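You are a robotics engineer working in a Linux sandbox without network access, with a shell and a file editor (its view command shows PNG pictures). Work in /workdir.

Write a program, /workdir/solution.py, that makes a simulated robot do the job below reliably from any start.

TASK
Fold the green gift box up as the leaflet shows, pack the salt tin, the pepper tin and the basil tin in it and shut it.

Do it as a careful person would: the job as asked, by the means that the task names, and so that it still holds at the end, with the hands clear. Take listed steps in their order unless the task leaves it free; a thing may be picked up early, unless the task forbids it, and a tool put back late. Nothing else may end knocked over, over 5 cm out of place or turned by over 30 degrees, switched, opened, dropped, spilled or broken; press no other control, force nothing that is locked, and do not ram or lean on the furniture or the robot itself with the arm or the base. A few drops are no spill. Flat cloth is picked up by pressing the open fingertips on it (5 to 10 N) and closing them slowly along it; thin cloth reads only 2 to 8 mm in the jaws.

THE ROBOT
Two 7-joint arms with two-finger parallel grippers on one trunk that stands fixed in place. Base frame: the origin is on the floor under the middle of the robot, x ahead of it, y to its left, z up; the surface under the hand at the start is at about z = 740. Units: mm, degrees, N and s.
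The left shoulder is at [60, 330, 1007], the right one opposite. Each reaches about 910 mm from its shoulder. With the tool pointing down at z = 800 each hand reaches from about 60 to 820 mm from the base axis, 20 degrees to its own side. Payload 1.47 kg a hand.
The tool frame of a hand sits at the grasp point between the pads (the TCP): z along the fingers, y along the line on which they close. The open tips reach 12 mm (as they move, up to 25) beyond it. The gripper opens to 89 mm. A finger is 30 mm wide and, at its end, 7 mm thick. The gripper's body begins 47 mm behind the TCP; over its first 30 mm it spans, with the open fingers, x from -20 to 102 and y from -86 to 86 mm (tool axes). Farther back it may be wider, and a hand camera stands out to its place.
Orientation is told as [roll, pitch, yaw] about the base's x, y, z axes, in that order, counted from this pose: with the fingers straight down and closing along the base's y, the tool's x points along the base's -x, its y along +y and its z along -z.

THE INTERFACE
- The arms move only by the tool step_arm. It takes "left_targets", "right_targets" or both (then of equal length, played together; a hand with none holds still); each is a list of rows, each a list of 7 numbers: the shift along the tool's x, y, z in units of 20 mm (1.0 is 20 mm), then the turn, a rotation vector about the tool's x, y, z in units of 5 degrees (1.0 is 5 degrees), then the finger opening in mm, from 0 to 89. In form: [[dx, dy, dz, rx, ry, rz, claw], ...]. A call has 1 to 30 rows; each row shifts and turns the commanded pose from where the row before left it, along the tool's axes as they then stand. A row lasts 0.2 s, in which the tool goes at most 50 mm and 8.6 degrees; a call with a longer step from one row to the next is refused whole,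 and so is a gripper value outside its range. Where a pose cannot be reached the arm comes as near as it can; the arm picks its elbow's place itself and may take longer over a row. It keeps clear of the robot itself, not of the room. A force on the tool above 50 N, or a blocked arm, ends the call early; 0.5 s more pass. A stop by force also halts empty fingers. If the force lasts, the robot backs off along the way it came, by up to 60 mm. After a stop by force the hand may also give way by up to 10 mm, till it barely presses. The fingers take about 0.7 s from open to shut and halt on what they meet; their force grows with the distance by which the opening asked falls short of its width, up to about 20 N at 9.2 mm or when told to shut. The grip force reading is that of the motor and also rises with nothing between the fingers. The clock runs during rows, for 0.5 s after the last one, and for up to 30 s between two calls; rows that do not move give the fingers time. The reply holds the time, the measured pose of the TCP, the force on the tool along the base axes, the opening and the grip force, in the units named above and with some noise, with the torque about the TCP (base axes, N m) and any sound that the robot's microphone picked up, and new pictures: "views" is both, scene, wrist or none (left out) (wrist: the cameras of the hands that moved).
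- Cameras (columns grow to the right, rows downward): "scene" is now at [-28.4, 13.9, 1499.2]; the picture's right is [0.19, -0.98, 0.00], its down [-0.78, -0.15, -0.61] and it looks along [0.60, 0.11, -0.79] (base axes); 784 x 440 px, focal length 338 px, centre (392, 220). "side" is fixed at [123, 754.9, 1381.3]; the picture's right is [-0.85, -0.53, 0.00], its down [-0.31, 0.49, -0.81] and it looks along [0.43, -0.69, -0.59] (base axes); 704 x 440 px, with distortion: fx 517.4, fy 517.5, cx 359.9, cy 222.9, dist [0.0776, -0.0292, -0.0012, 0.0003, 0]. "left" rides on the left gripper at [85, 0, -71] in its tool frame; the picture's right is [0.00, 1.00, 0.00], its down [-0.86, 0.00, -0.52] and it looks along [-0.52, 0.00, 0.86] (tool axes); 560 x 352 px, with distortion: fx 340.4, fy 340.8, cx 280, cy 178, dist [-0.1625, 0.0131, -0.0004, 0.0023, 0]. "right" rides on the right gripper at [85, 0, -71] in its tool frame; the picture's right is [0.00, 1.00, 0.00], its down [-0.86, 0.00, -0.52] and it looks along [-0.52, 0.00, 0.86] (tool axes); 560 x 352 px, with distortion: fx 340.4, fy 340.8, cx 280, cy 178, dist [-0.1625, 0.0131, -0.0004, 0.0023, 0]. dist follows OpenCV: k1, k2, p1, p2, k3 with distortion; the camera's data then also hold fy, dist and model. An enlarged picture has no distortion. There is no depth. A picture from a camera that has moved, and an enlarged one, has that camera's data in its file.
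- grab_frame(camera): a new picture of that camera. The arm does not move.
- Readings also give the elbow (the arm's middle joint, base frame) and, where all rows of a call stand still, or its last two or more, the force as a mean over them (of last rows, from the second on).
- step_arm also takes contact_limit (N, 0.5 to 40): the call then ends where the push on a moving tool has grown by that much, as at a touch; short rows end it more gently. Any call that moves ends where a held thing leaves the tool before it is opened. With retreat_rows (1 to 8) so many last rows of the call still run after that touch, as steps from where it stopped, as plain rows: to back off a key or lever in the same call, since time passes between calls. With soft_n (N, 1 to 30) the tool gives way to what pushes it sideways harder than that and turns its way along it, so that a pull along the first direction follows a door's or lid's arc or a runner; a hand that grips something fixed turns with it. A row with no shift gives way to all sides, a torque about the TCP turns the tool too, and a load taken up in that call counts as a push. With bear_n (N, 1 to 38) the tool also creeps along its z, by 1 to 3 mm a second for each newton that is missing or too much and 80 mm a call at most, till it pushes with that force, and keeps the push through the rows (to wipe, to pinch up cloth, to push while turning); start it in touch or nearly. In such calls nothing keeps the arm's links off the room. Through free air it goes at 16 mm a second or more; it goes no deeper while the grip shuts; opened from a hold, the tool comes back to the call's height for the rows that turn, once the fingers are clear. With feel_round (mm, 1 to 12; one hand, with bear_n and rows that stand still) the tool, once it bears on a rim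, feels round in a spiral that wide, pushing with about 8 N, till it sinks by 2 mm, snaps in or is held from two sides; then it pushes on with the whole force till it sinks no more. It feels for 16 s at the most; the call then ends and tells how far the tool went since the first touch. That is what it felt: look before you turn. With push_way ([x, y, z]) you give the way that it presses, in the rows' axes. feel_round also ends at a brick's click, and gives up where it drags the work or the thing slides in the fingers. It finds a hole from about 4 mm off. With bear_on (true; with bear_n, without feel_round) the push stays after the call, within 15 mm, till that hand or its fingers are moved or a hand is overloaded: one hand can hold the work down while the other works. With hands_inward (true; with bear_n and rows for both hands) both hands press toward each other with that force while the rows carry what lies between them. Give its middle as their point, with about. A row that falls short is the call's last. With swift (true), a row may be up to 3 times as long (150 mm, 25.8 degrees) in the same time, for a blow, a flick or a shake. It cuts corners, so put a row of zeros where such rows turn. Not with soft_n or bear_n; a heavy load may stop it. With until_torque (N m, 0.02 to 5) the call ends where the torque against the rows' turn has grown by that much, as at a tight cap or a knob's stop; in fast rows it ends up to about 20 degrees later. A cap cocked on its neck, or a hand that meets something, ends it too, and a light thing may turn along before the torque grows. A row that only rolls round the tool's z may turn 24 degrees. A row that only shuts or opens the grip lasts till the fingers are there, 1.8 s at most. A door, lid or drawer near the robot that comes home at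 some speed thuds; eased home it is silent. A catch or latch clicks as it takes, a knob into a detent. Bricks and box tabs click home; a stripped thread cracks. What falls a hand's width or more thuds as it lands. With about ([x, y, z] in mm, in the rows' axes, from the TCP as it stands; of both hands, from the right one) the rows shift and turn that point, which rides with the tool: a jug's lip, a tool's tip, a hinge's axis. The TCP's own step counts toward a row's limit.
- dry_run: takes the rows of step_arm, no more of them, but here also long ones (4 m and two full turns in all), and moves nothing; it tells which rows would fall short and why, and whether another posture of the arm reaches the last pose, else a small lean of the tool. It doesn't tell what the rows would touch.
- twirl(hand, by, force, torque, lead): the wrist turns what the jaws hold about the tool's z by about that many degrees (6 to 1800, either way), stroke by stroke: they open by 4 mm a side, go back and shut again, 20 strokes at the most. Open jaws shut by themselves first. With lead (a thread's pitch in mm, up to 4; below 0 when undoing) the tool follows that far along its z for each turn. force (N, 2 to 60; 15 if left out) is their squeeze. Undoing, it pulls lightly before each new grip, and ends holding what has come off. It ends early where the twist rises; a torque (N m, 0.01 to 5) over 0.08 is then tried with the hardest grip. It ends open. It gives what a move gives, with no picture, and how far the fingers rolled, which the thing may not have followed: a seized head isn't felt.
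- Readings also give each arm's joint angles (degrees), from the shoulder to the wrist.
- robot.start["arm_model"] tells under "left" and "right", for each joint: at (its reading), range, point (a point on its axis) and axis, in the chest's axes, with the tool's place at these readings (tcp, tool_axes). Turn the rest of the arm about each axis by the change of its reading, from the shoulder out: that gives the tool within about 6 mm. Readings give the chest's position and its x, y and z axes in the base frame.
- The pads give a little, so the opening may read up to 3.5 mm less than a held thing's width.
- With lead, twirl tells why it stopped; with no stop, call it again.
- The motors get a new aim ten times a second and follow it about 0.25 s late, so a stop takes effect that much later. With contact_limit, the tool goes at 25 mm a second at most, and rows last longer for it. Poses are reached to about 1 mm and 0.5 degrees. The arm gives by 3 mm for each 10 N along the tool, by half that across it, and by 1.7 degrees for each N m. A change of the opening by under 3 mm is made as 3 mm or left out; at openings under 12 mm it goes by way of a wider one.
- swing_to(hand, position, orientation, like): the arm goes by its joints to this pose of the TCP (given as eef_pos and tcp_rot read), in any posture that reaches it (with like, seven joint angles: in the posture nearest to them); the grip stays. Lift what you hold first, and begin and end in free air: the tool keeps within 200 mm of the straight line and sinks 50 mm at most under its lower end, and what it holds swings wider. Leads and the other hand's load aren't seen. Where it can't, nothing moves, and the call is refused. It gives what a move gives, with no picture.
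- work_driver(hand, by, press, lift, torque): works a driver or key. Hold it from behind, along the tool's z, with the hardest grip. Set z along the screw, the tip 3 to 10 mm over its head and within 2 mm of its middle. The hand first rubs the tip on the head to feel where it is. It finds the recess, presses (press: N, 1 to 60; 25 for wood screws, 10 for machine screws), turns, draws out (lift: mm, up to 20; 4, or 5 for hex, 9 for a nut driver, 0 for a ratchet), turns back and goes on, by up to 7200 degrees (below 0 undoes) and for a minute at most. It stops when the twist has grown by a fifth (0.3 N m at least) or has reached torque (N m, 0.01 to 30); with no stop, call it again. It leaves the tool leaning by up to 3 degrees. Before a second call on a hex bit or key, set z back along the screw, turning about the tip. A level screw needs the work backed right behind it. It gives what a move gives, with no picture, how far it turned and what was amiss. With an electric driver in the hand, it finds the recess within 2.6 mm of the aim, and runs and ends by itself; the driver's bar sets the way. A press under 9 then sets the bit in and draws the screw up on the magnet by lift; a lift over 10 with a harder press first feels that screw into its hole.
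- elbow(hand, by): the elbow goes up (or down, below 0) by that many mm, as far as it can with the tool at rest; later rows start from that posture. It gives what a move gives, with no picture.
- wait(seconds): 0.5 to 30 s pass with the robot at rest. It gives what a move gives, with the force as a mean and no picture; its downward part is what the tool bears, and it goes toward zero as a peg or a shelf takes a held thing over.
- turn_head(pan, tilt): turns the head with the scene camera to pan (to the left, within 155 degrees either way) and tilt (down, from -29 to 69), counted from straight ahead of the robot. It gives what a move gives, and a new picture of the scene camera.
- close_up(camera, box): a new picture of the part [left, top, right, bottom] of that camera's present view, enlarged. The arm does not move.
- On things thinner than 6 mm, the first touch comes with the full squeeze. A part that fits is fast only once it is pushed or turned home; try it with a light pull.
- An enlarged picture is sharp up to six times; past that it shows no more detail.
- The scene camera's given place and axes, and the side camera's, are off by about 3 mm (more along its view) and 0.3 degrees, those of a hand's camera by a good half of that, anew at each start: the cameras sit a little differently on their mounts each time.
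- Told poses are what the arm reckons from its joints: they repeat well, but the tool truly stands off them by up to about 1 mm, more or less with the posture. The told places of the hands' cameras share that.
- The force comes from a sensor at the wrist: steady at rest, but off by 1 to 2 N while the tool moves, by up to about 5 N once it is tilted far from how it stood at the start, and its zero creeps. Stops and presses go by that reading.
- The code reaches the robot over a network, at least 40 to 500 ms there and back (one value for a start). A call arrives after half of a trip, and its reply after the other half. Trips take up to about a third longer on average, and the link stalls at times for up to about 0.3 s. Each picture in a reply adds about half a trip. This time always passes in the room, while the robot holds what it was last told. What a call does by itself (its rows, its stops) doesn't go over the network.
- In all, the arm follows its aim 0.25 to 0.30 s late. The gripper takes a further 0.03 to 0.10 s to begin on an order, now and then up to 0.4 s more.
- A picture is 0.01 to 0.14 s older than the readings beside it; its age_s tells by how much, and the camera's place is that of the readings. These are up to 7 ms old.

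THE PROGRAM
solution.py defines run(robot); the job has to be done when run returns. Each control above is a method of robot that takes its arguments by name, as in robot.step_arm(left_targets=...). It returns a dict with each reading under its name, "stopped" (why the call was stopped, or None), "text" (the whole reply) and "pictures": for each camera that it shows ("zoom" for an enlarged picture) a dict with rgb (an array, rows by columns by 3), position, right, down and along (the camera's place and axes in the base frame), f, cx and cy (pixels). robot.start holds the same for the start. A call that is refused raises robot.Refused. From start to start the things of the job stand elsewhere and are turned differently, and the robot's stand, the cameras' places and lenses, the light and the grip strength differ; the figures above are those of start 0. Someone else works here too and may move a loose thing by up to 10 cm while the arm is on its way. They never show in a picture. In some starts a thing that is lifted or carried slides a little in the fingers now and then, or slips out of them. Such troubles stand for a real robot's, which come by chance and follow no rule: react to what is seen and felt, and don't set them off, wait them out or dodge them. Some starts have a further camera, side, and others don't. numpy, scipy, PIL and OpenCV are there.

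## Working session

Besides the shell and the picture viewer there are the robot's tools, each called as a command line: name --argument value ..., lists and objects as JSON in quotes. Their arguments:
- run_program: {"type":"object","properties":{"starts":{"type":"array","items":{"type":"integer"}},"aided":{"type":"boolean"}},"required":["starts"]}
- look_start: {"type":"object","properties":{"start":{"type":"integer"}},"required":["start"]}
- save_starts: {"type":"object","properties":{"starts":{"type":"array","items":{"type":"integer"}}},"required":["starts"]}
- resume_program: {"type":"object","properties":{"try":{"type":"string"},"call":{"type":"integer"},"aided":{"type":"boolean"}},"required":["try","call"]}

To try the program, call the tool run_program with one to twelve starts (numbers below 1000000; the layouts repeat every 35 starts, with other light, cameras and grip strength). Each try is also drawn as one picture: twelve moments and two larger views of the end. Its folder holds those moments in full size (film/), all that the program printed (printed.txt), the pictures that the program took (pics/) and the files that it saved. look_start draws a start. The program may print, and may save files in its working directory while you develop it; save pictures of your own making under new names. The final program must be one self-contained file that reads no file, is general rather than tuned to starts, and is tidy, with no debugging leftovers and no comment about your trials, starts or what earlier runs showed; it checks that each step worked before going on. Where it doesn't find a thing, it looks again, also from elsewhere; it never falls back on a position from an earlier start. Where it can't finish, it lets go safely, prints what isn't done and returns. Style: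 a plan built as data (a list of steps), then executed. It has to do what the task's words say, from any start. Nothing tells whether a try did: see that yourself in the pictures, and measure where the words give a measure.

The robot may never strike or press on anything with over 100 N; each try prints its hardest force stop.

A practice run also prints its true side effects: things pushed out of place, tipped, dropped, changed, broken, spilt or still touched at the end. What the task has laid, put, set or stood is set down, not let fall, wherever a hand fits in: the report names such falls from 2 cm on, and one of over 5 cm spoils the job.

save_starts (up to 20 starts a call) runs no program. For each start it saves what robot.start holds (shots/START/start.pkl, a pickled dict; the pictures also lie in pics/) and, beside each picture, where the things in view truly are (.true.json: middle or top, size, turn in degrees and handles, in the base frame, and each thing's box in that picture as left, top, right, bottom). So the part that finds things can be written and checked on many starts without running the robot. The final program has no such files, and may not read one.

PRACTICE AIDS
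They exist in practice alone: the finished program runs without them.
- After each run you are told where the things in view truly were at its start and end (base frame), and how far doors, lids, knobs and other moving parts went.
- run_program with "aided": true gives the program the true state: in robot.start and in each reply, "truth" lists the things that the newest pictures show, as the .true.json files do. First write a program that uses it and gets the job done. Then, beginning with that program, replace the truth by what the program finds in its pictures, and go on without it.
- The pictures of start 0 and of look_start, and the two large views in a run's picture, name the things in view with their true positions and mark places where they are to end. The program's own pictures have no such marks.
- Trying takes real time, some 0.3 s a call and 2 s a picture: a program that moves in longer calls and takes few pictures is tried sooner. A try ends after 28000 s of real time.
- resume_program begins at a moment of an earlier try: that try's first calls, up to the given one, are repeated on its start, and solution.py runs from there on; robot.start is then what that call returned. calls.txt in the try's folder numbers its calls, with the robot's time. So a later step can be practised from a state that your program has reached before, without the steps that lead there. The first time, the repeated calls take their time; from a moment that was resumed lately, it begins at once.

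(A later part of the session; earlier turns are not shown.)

View /workdir/pics/m.png

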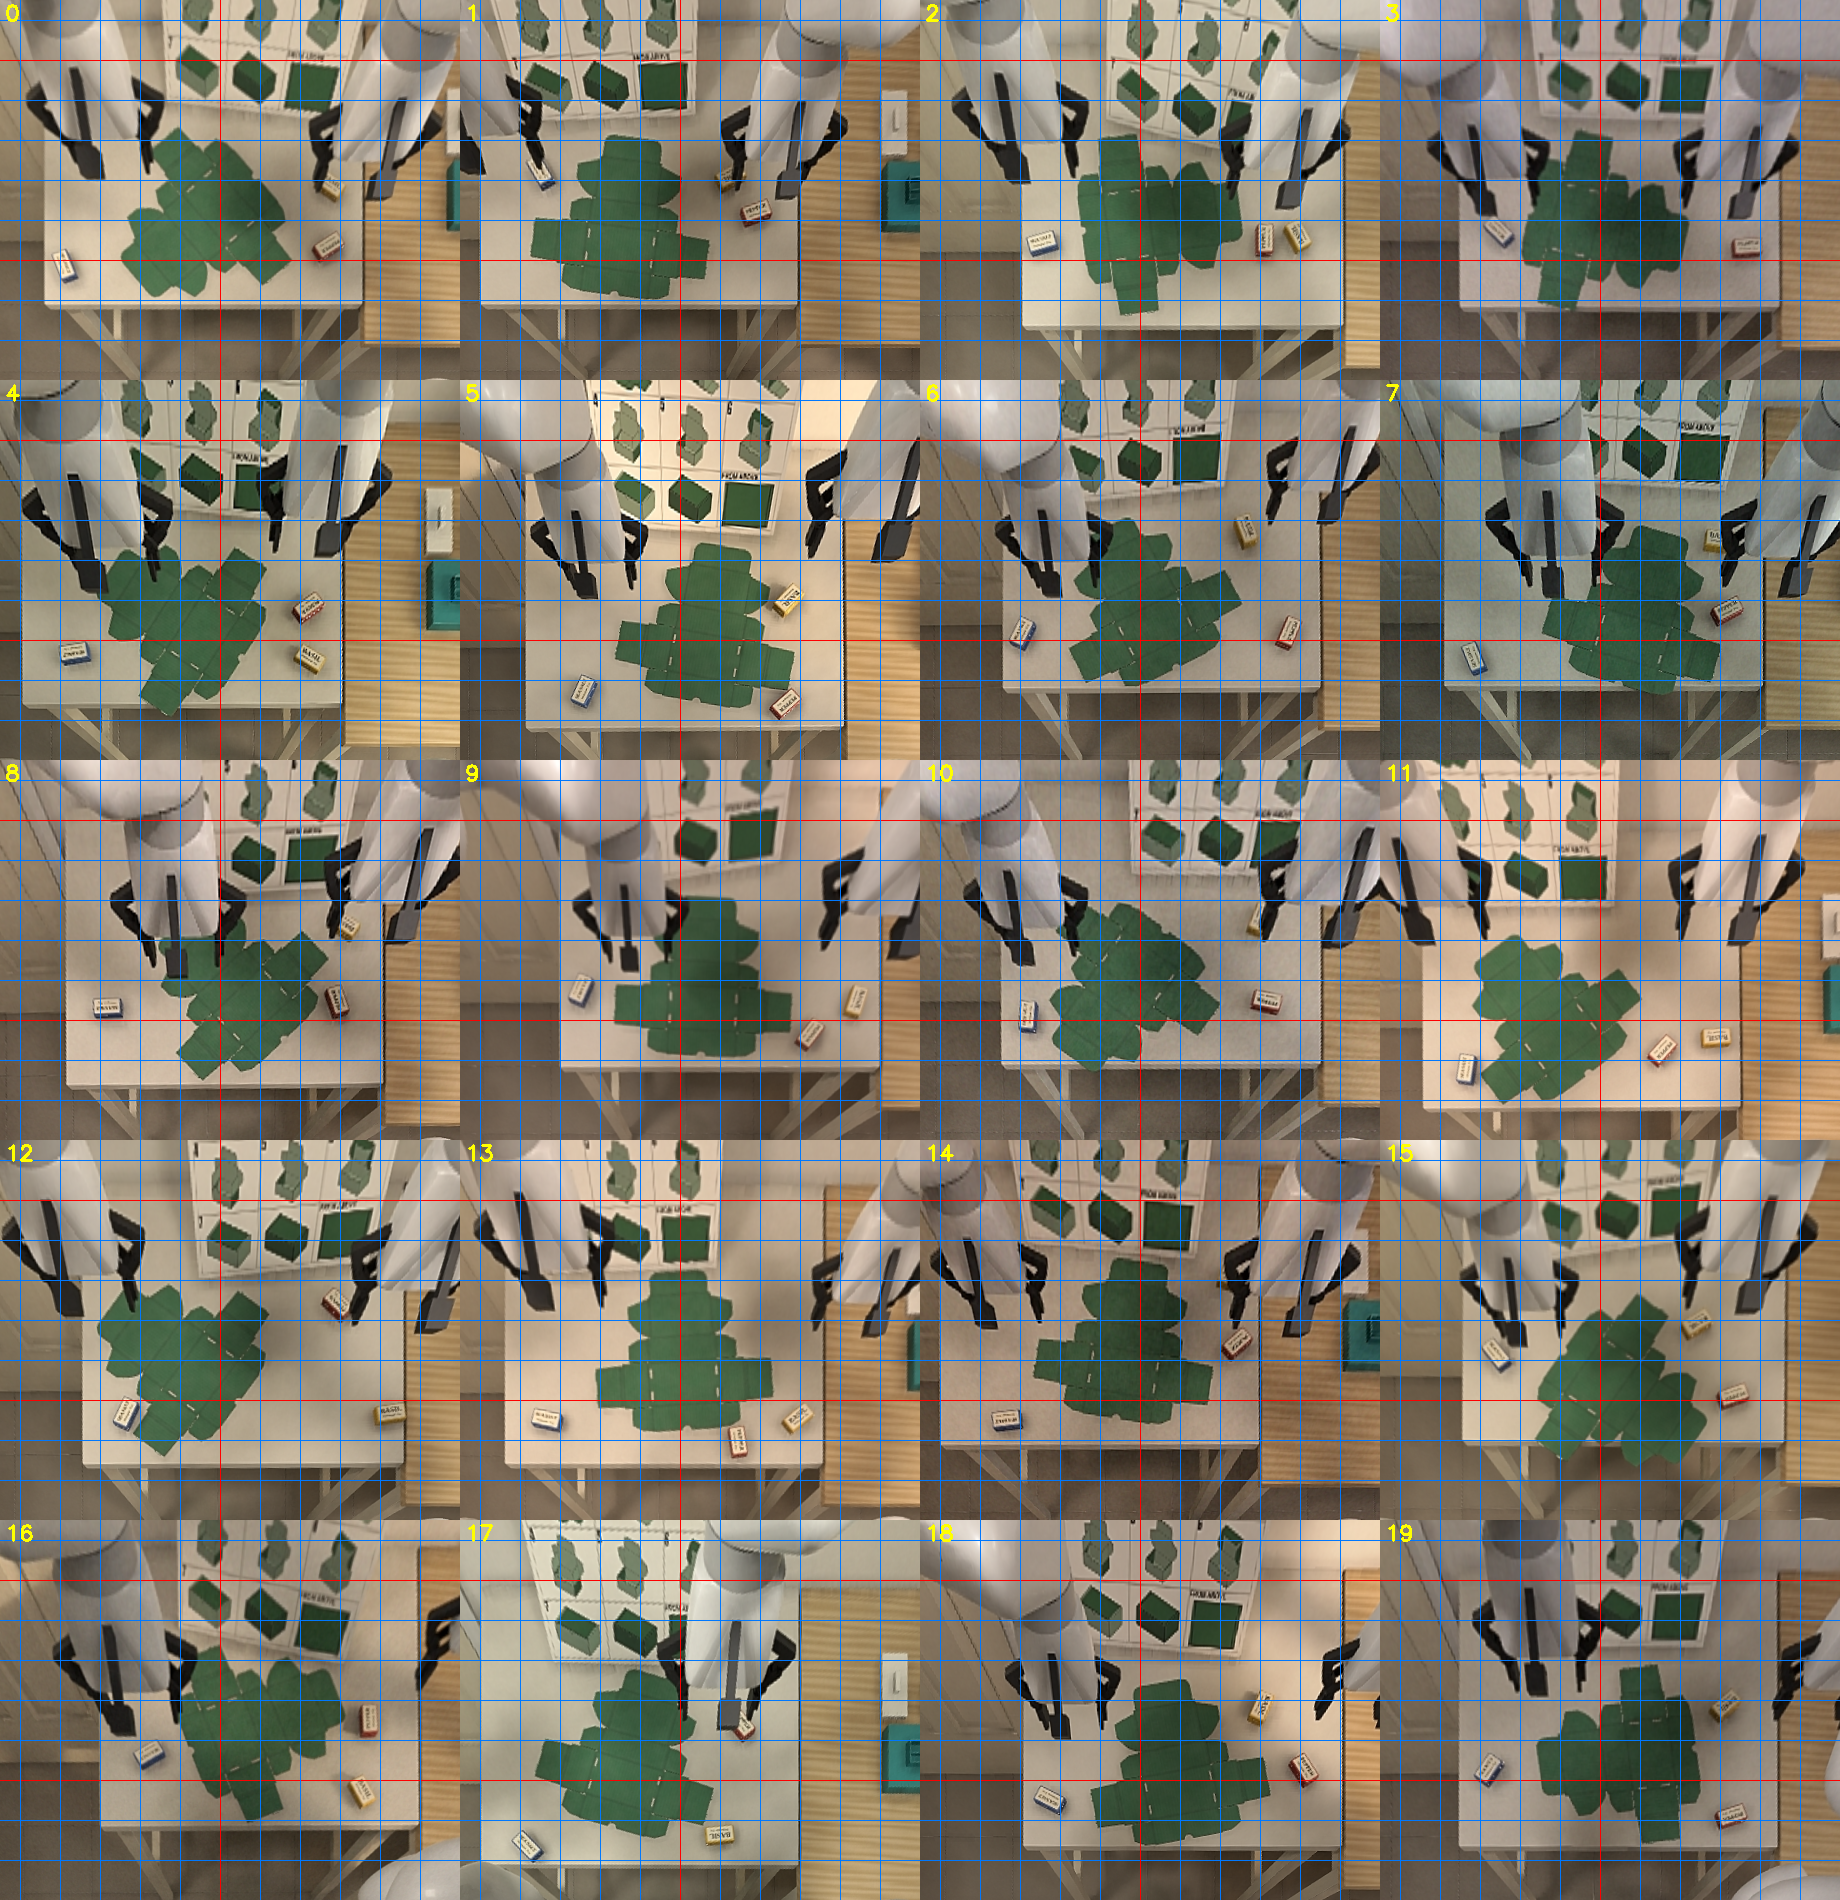

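```bash
cd /workdir; ls; ls dev runs; cat dev/lib0.py; cat dev/kin.py; cat dev/util.py
```

```text
dev
pics
runs
shots
solution.py
start0
dev:
e1.py
e2.py
e3.py
e4.py
e5.py
e6.py
e7.py
e8.py
kin.py
lib0.py
mont.py
t1.py
util.py

runs:
002_start0
003_start9
004_start9
005_start9
006_start9
007_start9
008_start2
009_start2
010_start2
011_start2
012_start2
013_start2
014_start2
import numpy as np, time, pickle
from scipy.spatial.transform import Rotation as Rot
R0=np.diag([-1.,1.,-1.])
def rpy(r,p,y): return Rot.from_euler('xyz',[r,p,y],degrees=True).as_matrix()@R0
def to_rpy(R): return Rot.from_matrix(R@R0.T).as_euler('xyz',degrees=True)
def rot(axis,deg):
    a=np.asarray(axis,float); return Rot.from_rotvec(a/np.linalg.norm(a)*np.radians(deg)).as_matrix()
def V(*a): return np.array(a,float)
X,Y,Z=np.eye(3)
class Bot:
    def __init__(s,robot):
        s.r=robot; s.last=dict(robot.start); s.gap={h:float(np.clip(robot.start[h+'_finger_gap'],0,89)) for h in('left','right')}
        s.truth={}; s.note(robot.start); s.n=0; s.cmd={h:s.pose(h) for h in ('left','right')}; s.cams=dict(robot.start.get('pictures') or {})
    def note(s,rep):
        s.last.update(rep)
        for t in (rep.get('truth') or []): s.truth[t['name'].replace('green gift box ','').replace('green gift box','box')]=t
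        return rep
    def call(s,name,**k):
        s.n+=1
        rep=s.note(getattr(s.r,name)(**k))
        s.cams.update({c:v for c,v in (rep.get('pictures') or {}).items() if c!='zoom'})
        if name in('swing_to',): s.cmd[k['hand']]=(np.array(k['position']),rpy(*k['orientation']))
        return rep
    def sync(s,h):
        p,R=s.pose(h); f=R.T@s.force(h)
        s.cmd[h]=(p-R@(f*V(.15,.15,.3)),R)
    def pose(s,h): return np.array(s.last[h+'_eef_pos'],float), rpy(*s.last[h+'_tcp_rot'])
    def force(s,h): return np.array(s.last[h+'_wrist_force'],float)
    def rows(s,start,poses):
        p,R=start; out=[]
        for q,Q,g in poses:
            out.append([*(R.T@(q-p)/20),*(np.degrees(Rot.from_matrix(R.T@Q).as_rotvec())/5),float(g)]); p,R=q,Q
        return [[float(v) for v in r] for r in out]
    def line(s,a,b,step=40,turn=8,n=None):
        (p,R,g),(q,Q,g2)=a,b
        rv=Rot.from_matrix(R.T@Q).as_rotvec()
        n=n or max(1,int(np.ceil(max(np.linalg.norm(q-p)/step,np.degrees(np.linalg.norm(rv))/turn))))
        return [(p+(q-p)*i/n,R@Rot.from_rotvec(rv*i/n).as_matrix(),g2) for i in range(1,n+1)]
    def path(s,h,way,step=40,turn=8):
        cur=(*s.cmd[h],s.gap[h]); out=[]
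        for w in way:
            w=(cur[0] if w[0] is None else np.array(w[0],float), cur[1] if len(w)<2 or w[1] is None else w[1], cur[2] if len(w)<3 or w[2] is None else w[2])
            out+=s.line(cur,w,step,turn); cur=w
        return out
    def play(s,paths,**k):
        n=max(len(p) for p in paths.values())
        paths={h:p+[p[-1]]*(n-len(p)) for h,p in paths.items()}
        for i in range(0,n,30):
            args={h+'_targets':s.rows(s.cmd[h],p[i:i+30]) for h,p in paths.items()}
            kk=dict(k)
            if i+30<n: kk.pop('views',None)
            rep=s.call('step_arm',**args,**kk)
            for h,p in paths.items(): s.gap[h]=p[i:i+30][-1][2]
            for h,p in paths.items(): s.cmd[h]=p[i:i+30][-1][:2]
            short=[l for l in rep['text'].split('\n') if 'out of reach' in l or 'short' in l]
            if rep['stopped'] or short or 'bear_n' in k or 'soft_n' in k:
                for h in paths: s.sync(h)
            if short: print('   SHORT',[l[:10]+l[l.find('(row'):] for l in short]); s.shorts=getattr(s,'shorts',0)+1
            if getattr(s,'shorts',0)>3: raise RuntimeError('short')
            if rep['stopped'] and 'as much as was asked' not in rep['stopped']: print('   STOP',rep['stopped'])
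            for l in rep['text'].split('\n'):
                if 'sound' in l or 'click' in l or 'heard' in l: print('   ',l)
            if rep['stopped'] or short: break
        return rep
    def go(s,h,*way,step=40,turn=8,**k): return s.play({h:s.path(h,way,step,turn)},**k)
    def show(s,h,tag=''):
        L=s.last; print(f"[{s.n}] t={L['time_s']} {tag} {h} p={L[h+'_eef_pos']} r={L[h+'_tcp_rot']} F={L[h+'_wrist_force']} gap={L[h+'_finger_gap']} gf={L[h+'_gripper_force']} q={L[h+'_joint angles']}")
    def angles(s):
        return {k:t['now'] for k,t in s.truth.items() if 'now' in t}
def project(cam,P):
    d=np.asarray(P,float)-cam['position']
    x,y,z=d@cam['right'],d@cam['down'],d@cam['along']; x,y=x/z,y/z
    k1,k2,p1,p2,k3=cam['dist'] if 'dist' in cam else (0,0,0,0,0)
    r2=x*x+y*y; f=1+k1*r2+k2*r2**2+k3*r2**3
    return np.stack([cam['f']*(x*f+2*p1*x*y+p2*(r2+2*x*x))+cam['cx'],cam.get('fy',cam['f'])*(y*f+p1*(r2+2*y*y)+2*p2*x*y)+cam['cy']],-1)
def zoom(b,camera,P,half):
    if camera not in b.cams: b.call('grab_frame',camera=camera)
    cam=b.cams[camera]
    u,v=project(cam,P); H,W=cam['rgb'].shape[:2]; r=half*cam['f']/np.linalg.norm(np.asarray(P)-cam['position'])
    box=[max(0,u-r*W/H),max(0,v-r),min(W,u+r*W/H),min(H,v+r)]
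    return b.call('close_up',camera=camera,box=[int(x) for x in box])['pictures']['zoom']
def ext(g): return float(np.interp(g,[0,10,20,40,60,75,89],[24.6,25.2,25.3,24.2,21.3,17.6,12.3]))
def frame(z,x):
    z=np.asarray(z,float)/np.linalg.norm(z); x=np.asarray(x,float); x=x-z*(x@z); x/=np.linalg.norm(x); return np.c_[x,np.cross(z,x),z]
def boxframe(b):
    t=b.truth['box']; return V(t['centre'][0],t['centre'][1],740),rot(Z,t['yaw'])
def tcp(point,R,g=0,dx=0,dy=0): return np.asarray(point,float)-R@V(dx,dy,ext(g))
def ang(b): return ' '.join(f"{''.join(w[0] for w in k.split())}={v:.0f}" for k,v in sorted(b.angles().items()))+f" box={b.truth['box']['centre']},{b.truth['box']['yaw']},{b.truth['box']['tilt']}"
def swing(b,h,p,R,like=None):
    k={} if like is None else {'like':[float(x) for x in like]}
    return b.call('swing_to',hand=h,position=[float(x) for x in p],orientation=to_rpy(R).tolist(),**k)
def still(b,h,n=3,**k): return b.go(h,*[(None,)]*n,**k)

def nz(b): return ' '.join(f"{''.join(w[0] for w in k.split())}={v:.0f}" for k,v in sorted(b.angles().items()) if abs(v)>=.5)+f" box={b.truth['box']['centre']},{b.truth['box']['yaw']},{b.truth['box']['tilt']}"
def rep1(b,h,c,B,tag=''):
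    p,R=b.pose(h); t=(p+R@V(0,0,ext(b.gap[h]))-c)@B
    print(f"[{b.n}] {tag} tip={np.round(t,1).tolist()} err={np.round((p-b.cmd[h][0])@B,1).tolist()} F={np.round(b.force(h)@B,1).tolist()} g={b.last[h+'_finger_gap']} | {nz(b)}")
class Kin:
    def __init__(s,m,chest):
        s.at=np.array(m['at'],float); s.rng=np.array(m['range'],float)
        s.pt=np.array(m['point'],float)+np.array(chest); s.ax=np.array(m['axis'],float); s.ax/=np.linalg.norm(s.ax,axis=1)[:,None]
        s.tcp=np.array(m['tcp'],float)+np.array(chest); s.R=np.array(m['tool_axes'],float).T
        u,_,vt=np.linalg.svd(s.R); s.R=u@vt
    def fk(s,q):
        R=np.eye(3); t=np.zeros(3); P=[];A=[]
        Rs=Rot.from_rotvec(s.ax*np.radians(np.asarray(q)-s.at)[:,None]).as_matrix()
        for i in range(7):
            P.append(R@s.pt[i]+t); A.append(R@s.ax[i])
            t=R@(s.pt[i]-Rs[i]@s.pt[i])+t; R=R@Rs[i]
        return R@s.tcp+t,R@s.R,np.array(P),np.array(A)
    def ik(s,p,R,q,pull=None,it=60):
        q=np.array(q,float)
        for k in range(it):
            t,Q,P,A=s.fk(q)
            e=np.r_[(p-t)/200,Rot.from_matrix(R@Q.T).as_rotvec()]
            J=np.c_[np.cross(A,t-P)/200,A].T
            Ji=J.T@np.linalg.inv(J@J.T+1e-3*np.eye(6))
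            d=Ji@e
            if pull is not None and k<it-10: d+=(np.eye(7)-Ji@J)@np.radians(pull-q)*0.3
            elif np.linalg.norm(e)<1e-4: break
            d=np.degrees(d); d*=min(1,15/max(1e-9,np.abs(d).max()))
            q=np.clip(q+d,s.rng[:,0]+3,s.rng[:,1]-3)
        t,Q,P,A=s.fk(q)
        return q,np.linalg.norm(p-t)+200*np.linalg.norm(Rot.from_matrix(R@Q.T).as_rotvec())
exec(open('/workdir/dev/lib0.py').read())
import json,cv2,glob
from PIL import Image
def load(f):
    f=f.replace('.png','')
    c=json.load(open(f+'.json')); c={k:np.array(v) if isinstance(v,list) else v for k,v in c.items()}; c['rgb']=np.array(Image.open(f+'.png').convert('RGB')); return c
```

```bash
cd /workdir; for f in dev/e5.py dev/e6.py dev/e7.py dev/e8.py; do echo "#### $f"; cat $f; done; cat shots/2/pics/000_scene.true.json | head -c 5000
```

```text
#### dev/e5.py
def run(robot):
    b=Bot(robot)
    c,B=boxframe(b)
    W=lambda u,v,z: c+B@V(u,v,z)
    Rr=B@frame(V(-.3,0,-1),V(0,-1,0))
    b.go('left',(V(400,250,950),None,89))
    b.go('right',(tcp(W(70,30,60),Rr),Rr,0))
    b.go('right',(tcp(W(70,30,0),Rr),),contact_limit=3)
    r=still(b,'right',2,bear_n=20,bear_on=True)
    swing(b,'left',W(-55,-100,100),B@frame(-Z,-X))
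    c,B=boxframe(b)
    def trial(name,tilt,g,xdir,dx,dy):
        t=np.radians(tilt)
        Rl=B@frame(V(0,np.sin(t),-np.cos(t)),xdir)
        sg=np.sign((Rl[:,1]@B)[1])
        off=V(dx,sg*dy,ext(g))
        T=lambda v,z: W(-55,v,z)-Rl@off
        def P():
            p,R=b.pose('left'); t=(p+R@off-c)@B; f=b.force('left')@B
            return f"({t[1]:.1f},{t[2]:.1f} F {f[1]:.1f},{f[2]:.1f} a{b.angles()['front wall']:.0f})"
        b.go('left',(T(-125,50),Rl,g),(T(-125,15),))
        b.go('left',(T(-125,-8),Rl),contact_limit=2); out=[P()]
        z0=((b.pose('left')[0]+b.pose('left')[1]@off-c)@B)[2]
        b.go('left',(T(-121,z0-.7),Rl)); out+=[P()]
        for v in np.arange(-118,-110,1.):
            b.go('left',(T(v,z0-.7),Rl)); out+=[P()]
            if (b.force('left')@B)[1]<-7: break
        r0=-54-v
        for a in (2,4,8,15):
            t=np.radians(a)
            b.go('left',(T(-54-r0*np.cos(t),z0-.7+r0*np.sin(t)),Rl)); out+=[P()]
        print(name,tilt,' '.join(out),nz(b))
        b.go('left',(T(-135,20),Rl),(T(-135,50),Rl))
        return b.angles()['front wall']
    trial('pad',2,89,-X,0,-44.5)
    trial('pad40',0,40,-X,0,-20) if 0 else 0
    trial('outer',0,0,-X,0,6)
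    trial('outer',25,0,-X,0,6)
    trial('outer',-15,0,-X,0,6)
    b.go('left',(W(-55,-130,100),B@frame(-Z,V(-1,-1,0))),(W(-55,-130,100),B@frame(-Z,-Y)))
    trial('side',0,0,-Y,-16,0)
    trial('side',25,0,-Y,-16,0)
#### dev/e6.py
def run(robot):
    b=Bot(robot)
    c,B=boxframe(b)
    W=lambda u,v,z: c+B@V(u,v,z)
    Rr=B@frame(V(0,-.45,-1),X)
    b.go('left',(V(450,250,950),None,0))
    b.go('right',(tcp(W(30,15,60),Rr),Rr,0))
    b.go('right',(tcp(W(30,15,0),Rr,0,dy=6),),contact_limit=3)
    r=still(b,'right',2,bear_n=30,bear_on=True)
    c,B=boxframe(b)
    Rl=B@frame(V(0,-.15,-1),X)
    sg=np.sign((Rl[:,1]@B)[1]); off=V(0,sg*6,ext(0))
    T=lambda v,z: W(30,v,z)-Rl@off
    def P():
        p,R=b.pose('left'); t=(p+R@off-c)@B; f=b.force('left')@B
        dv=((boxframe(b)[0]-c)@B)[1]
        return f"({t[1]:.1f},{t[2]:.1f} F {f[1]:.1f},{f[2]:.1f} a{b.angles().get('front wall',-99):.1f} M{f[2]*(t[1]+54-dv)-f[1]*(t[2]-1):.0f})"
    def here(): p,R=b.pose('left'); return (p+R@off-c)@B
    b.go('left',(T(-125,50),Rl,0),(T(-125,15),),views='wrist')
    b.go('left',(T(-125,-8),Rl),contact_limit=2); out=[P()]
    z0=here()[2]-1.5
    b.go('left',(T(-120,z0),Rl)); out+=[P()]
    for v in np.arange(-116,-100,1.5):
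        b.go('left',(T(v,z0),Rl)); out+=[P()]
        if (b.force('left')@B)[1]<-14: break
    r0=-54-v; z0+=1.2
    for a in (0,4,8,12,16,20,25,30,35,40,50):
        t=np.radians(a); r0+=0
        b.go('left',(T(-54-62.5*np.cos(t)+(62.5-r0),z0+62.5*np.sin(t)),Rl)); out+=[P()]
    print(' '.join(out),nz(b))
    if b.angles()['front wall']<10: return
    b.go('left',(T(-125,50),Rl),step=10); print(P()); b.call('wait',seconds=10); print(P()); b.go('left',(T(-125,20),Rl),step=10)
    for vs in ((-95,-85,-75,-65,-56),(-56,-45,-40),(-40,-30,-20)):
        out=[]
        for v in vs:
            b.go('left',(T(v,30),Rl),step=10); still(b,'left'); out+=[P()]
        for k in range(12):
            v-=6
            b.go('left',(T(v,30),Rl),step=10); out+=[P()]
            if np.linalg.norm(b.force('left'))<.4 and k>2: break
        b.go('left',(T(v-5,30),Rl),step=10); out+=[P()]
        b.call('wait',seconds=10); out+=[P()]
        print(' '.join(out),nz(b))
    zoom(b,'side',W(0,-50,30),120)
#### dev/e7.py
def run(robot):
    b=Bot(robot); b.gap={'left':0,'right':0}
    c,B=boxframe(b)
    W=lambda u,v,z: c+B@V(u,v,z)
    Rl=B@frame(V(0,.3,-1),X)
    sg=np.sign((Rl[:,1]@B)[1]); off=V(0,sg*6,ext(0))
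    T=lambda v,z: W(30,v,z)-Rl@off
    def P():
        p,R=b.pose('left'); t=(p+R@off-c)@B; f=b.force('left')@B
        dv=((boxframe(b)[0]-c)@B)[1]
        return f"({t[1]:.1f},{t[2]:.1f} F {f[1]:.1f},{f[2]:.1f} a{b.angles().get('front wall',-99):.1f} M{f[2]*(t[1]+54-dv)-f[1]*(t[2]-1):.0f})"
    A=lambda a,r: T(-54-r*np.cos(np.radians(a))-2*np.sin(np.radians(a)),1.5+r*np.sin(np.radians(a))-2*np.cos(np.radians(a)))
    b.go('left',(T(-130,30),Rl),(T(-130,10),Rl),(T(-116,10),Rl)); print(P())
    out=[]
    for a in (15,25,35,45,55,65):
        b.go('left',(A(a,52),Rl),step=10); out+=[P()]
    print(' '.join(out))
    a=30; b.go('left',(A(45,52),),(A(25,52),),step=10)
    Rr=b.cmd['right'][1]
    b.go('right',(b.cmd['right'][0]+V(0,0,20),),(tcp(W(30,70,20),Rr),))
    b.go('right',(tcp(W(30,70,0),Rr,0,dy=6),),contact_limit=3)
    r=still(b,'right',2,bear_n=20,bear_on=True)
    c,B=boxframe(b)
    for top in (75,95,115,130,145,160,175):
        out=[]
        aa=list(range(a,top,8))+[top]
        b.go('left',*[(A(x,50),Rl) for x in aa],step=10); still(b,'left'); out+=[P()]
        for a in range(top-10,20,-15):
            if a<top-30 and np.linalg.norm(b.force('left'))<.5: a+=15; break
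            b.go('left',(A(a,50),Rl),step=10); out+=[P()]
        c,B=boxframe(b)
        print(top,' '.join(out),nz(b))
        if top in (95,130): zoom(b,'side',W(0,-50,30),120)
#### dev/e8.py
def run(robot):
    b=Bot(robot); b.gap={'left':0,'right':0}
    c,B=boxframe(b)
    W=lambda u,v,z: c+B@V(u,v,z)
    Rl=B@frame(V(0,.3,-1),X)
    sg=np.sign((Rl[:,1]@B)[1]); off=V(0,sg*6,ext(0))
    T=lambda v,z: W(30,v,z)-Rl@off
    def P():
        p,R=b.pose('left'); t=(p+R@off-c)@B; f=b.force('left')@B
        dv=((boxframe(b)[0]-c)@B)[1]
        return f"(a{b.angles().get('front wall',-99):.1f} M{f[2]*(t[1]+54-dv)-f[1]*(t[2]-1):.0f})"
    A=lambda a,r: T(-54-r*np.cos(np.radians(a))-2*np.sin(np.radians(a)),1.5+r*np.sin(np.radians(a))-2*np.cos(np.radians(a)))
    b.go('left',(T(-130,30),Rl),(T(-130,10),Rl),(T(-116,10),Rl))
    b.go('left',*[(A(a,52),Rl) for a in (15,25,35,45,55,65,45,25)],step=10)
    Rr=b.cmd['right'][1]
    b.go('right',(b.cmd['right'][0]+V(0,0,20),),(tcp(W(30,45,20),Rr),))
    b.go('right',(tcp(W(30,45,0),Rr,0,dy=6),),contact_limit=3)
    r=still(b,'right',2,bear_n=20,bear_on=True)
    c,B=boxframe(b)
    for top,dwell in ((130,0),(130,0),(130,0),(130,30),(130,30),(136,0),(140,0),(144,0),(148,0),(152,0)):
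        out=[]
        aa=list(range(30,top,8))+[top]
        b.go('left',*[(A(x,50),Rl) for x in aa],step=10); still(b,'left'); out+=[P()]
        if dwell: b.call('wait',seconds=dwell); out+=[P()]
        b.go('left',*[(A(x,50),Rl) for x in aa[::-1]],step=10); still(b,'left'); out+=[P()]
        if dwell: b.call('wait',seconds=dwell); out+=[P()]
        c,B=boxframe(b)
        print(top,dwell,' '.join(out),nz(b))
{"time_s": 0.0, "things": [{"name": "green gift box", "centre": [588.0, 30.0, 741.0], "size": [176.0, 108.0, 3.0], "yaw": -173.0, "tilt": 0, "foot_top_z": [740.0, 743.0], "box": [326, 189, 373, 240]}, {"name": "salt tin", "centre": [536.0, 240.0, 749.0], "size": [70.0, 40.0, 18.0], "yaw": -74.0, "tilt": 0, "foot_top_z": [740.0, 758.0], "box": [261, 224, 290, 245]}, {"name": "green gift box inside", "top": [589.0, 26.0, 743.0], "size": [132.0, 81.0], "yaw": -173.0}, {"name": "pepper tin", "centre": [542.0, -304.0, 749.0], "size": [70.0, 40.0, 18.0], "yaw": 0.0, "tilt": 0, "foot_top_z": [740.0, 758.0], "box": [451, 199, 471, 222]}, {"name": "basil tin", "centre": [553.0, -385.0, 749.0], "size": [70.0, 40.0, 18.0], "yaw": 28.0, "tilt": 0, "foot_top_z": [740.0, 758.0], "box": [473, 194, 499, 216]}, {"name": "green gift box right lid wing", "centre": [509.0, -151.0, 741.0], "handles": [[488.0, -164.0, 741.0]], "moves": "turns", "axis": [-0.12, 0.99, 0.0], "pivot": [532.0, -146.0, 741.0], "now": 0.0, "shut_open": [90.0, 0.0], "box": [394, 217, 425, 236]}, {"name": "green gift box right front ear", "centre": [470.0, 100.0, 741.0], "handles": [[452.0, 94.0, 741.0]], "moves": "turns", "axis": [-0.12, 0.99, 0.0], "pivot": [493.0, 105.0, 741.0], "now": -0.0, "shut_open": [90.0, 0.0], "box": [314, 240, 337, 258]}, {"name": "green gift box right back ear", "centre": [490.0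, -67.0, 741.0], "handles": [[472.0, -66.0, 741.0]], "moves": "turns", "axis": [-0.12, 0.99, 0.0], "pivot": [514.0, -66.0, 741.0], "now": 0.0, "shut_open": [90.0, 0.0], "box": [374, 227, 395, 245]}, {"name": "green gift box right outer wall", "centre": [469.0, 15.0, 741.0], "moves": "turns", "axis": [-0.12, 0.99, 0.0], "pivot": [500.0, 19.0, 741.0], "now": -0.0, "shut_open": [90.0, 0.0], "box": [336, 232, 379, 260]}, {"name": "green gift box right wall top", "centre": [434.0, 11.0, 741.0], "moves": "turns", "axis": [-0.12, 0.99, 0.0], "pivot": [438.0, 11.0, 741.0], "now": 0.0, "shut_open": [90.0, 0.0], "box": [341, 250, 378, 261]}, {"name": "green gift box front wall", "centre": [578.0, 114.0, 741.0], "moves": "turns", "axis": [0.99, 0.12, 0.0], "pivot": [581.0, 83.0, 741.0], "now": 0.0, "shut_open": [90.0, 0.0], "box": [307, 196, 336, 245]}, {"name": "green gift box right inner wall", "centre": [400.0, 7.0, 741.0], "handles": [[377.0, 4.0, 741.0]], "moves": "turns", "axis": [-0.12, 0.99, 0.0], "pivot": [431.0, 10.0, 741.0], "now": 0.0, "shut_open": [90.0, 0.0], "box": [341, 252, 383, 281]}, {"name": "green gift box lid", "centre": [609.0, -139.0, 741.0], "moves": "turns", "axis": [-0.99, -0.12, 0.0], "pivot": [602.0, -86.0, 741.0], "now": -0.0, "shut_open": [90.0, 0.0], "box": [380, 181, 427, 225]}, {"name": "green gift box tuck flap", "centre": [619.0, -218.0, 741.0], "handles": [[621.0, -238.0, 741.0]], "moves": "turns", "axis": [-0.99, -0.12, 0.0], "pivot": [615.0, -190.0, 741.0], "now": -0.0, "shut_open": [90.0, 0.0], "box": [412, 180, 442, 216]}, {"name": "green gift box back wall", "centre": [599.0, -55.0, 741.0], "moves": "turns", "axis": [-0.99, -0.12, 0.0], "pivot": [595.0, -24.0, 741.0], "now": -0.0, "shut_open": [90.0, 0.0], "box": [360, 185, 394, 232]}, {"name":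 "green gift box left front ear", "centre": [686.0, 126.0, 741.0], "handles": [[704.0, 125.0, 741.0]], "moves": "turns", "axis": [0.12, -0.99, 0.0], "pivot": [662.0, 126.0, 741.0], "now": -0.0, "shut_open": [90.0, 0.0], "box": [307, 185, 325, 200]}]}
```

View /workdir/start0/pics/000_scene.png

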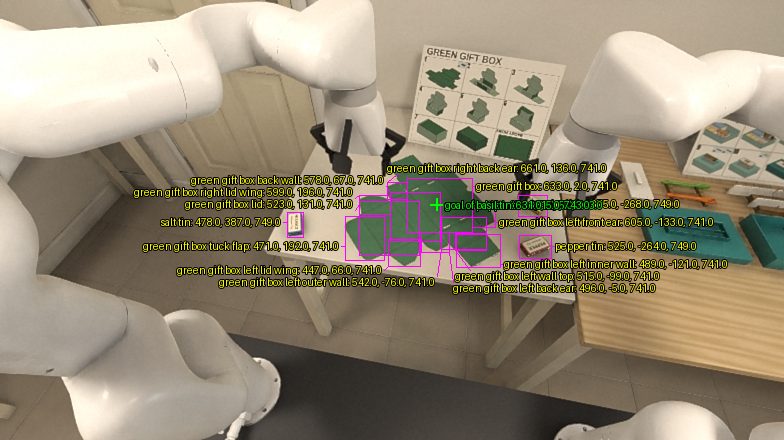

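```bash
cd /workdir; ls pics runs/014_start2 runs/014_start2/pics; cat dev/mont.py; cat runs/011_start2/calls.txt | head -40; ls runs/002_start0/pics
```

```text
pics:
all.png
leaf.png
m.png
m2.png

runs/014_start2:
calls.txt
film
film.png
printed.txt
solution.py
import sys
from PIL import Image, ImageDraw
out=sys.argv[1]; cols=int(sys.argv[2]); fs=sys.argv[3:]
ims=[Image.open(f).convert('RGB') for f in fs]
w=max(i.width for i in ims); h=max(i.height for i in ims)
sc=min(1,1900/(w*cols)); w=int(w*sc); h=int(h*sc)
W=Image.new('RGB',(w*cols,h*((len(ims)+cols-1)//cols)))
for i,im in enumerate(ims):
    im=im.resize((int(im.width*sc),int(im.height*sc)),Image.LANCZOS); ImageDraw.Draw(im).text((4,2),fs[i].split('/')[-1],fill=(255,255,0))
    W.paste(im,((i%cols)*w,(i//cols)*h))
W.save(out)
1 1.5 s step_arm
2 3.9 s step_arm
3 7.2 s step_arm
4 8.3 s step_arm
5 10.4 s step_arm
6 12.2 s step_arm
7 13.1 s step_arm
8 14.1 s step_arm
9 15.0 s step_arm
10 15.9 s step_arm
11 16.8 s step_arm
12 17.7 s step_arm
13 18.6 s step_arm
14 19.6 s step_arm
15 20.5 s step_arm
16 21.4 s step_arm
17 22.3 s step_arm
18 23.3 s step_arm
19 24.2 s step_arm
20 25.1 s step_arm
21 26.0 s step_arm
22 26.9 s step_arm
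23 27.9 s step_arm
24 28.8 s step_arm
25 30.3 s step_arm
26 41.0 s wait
27 42.3 s step_arm
28 43.8 s step_arm
29 45.2 s step_arm
30 46.3 s step_arm
31 47.6 s step_arm
32 49.0 s step_arm
33 50.3 s step_arm
34 51.6 s step_arm
35 53.0 s step_arm
36 53.9 s step_arm
37 55.2 s step_arm
38 56.3 s step_arm
39 57.3 s step_arm
40 58.3 s step_arm
000_left.json
000_left.png
000_right.json
000_right.png
000_scene.json
000_scene.png
000_side.json
000_side.png
001_zoom.json
001_zoom.png
002_zoom.json
002_zoom.png
003_zoom.json
003_zoom.png
004_zoom.json
004_zoom.png
005_zoom.json
005_zoom.png
006_zoom.json
006_zoom.png
007_zoom.json
007_zoom.png
008_zoom.json
008_zoom.pngls: cannot access 'runs/014_start2/pics': No such file or directory
```

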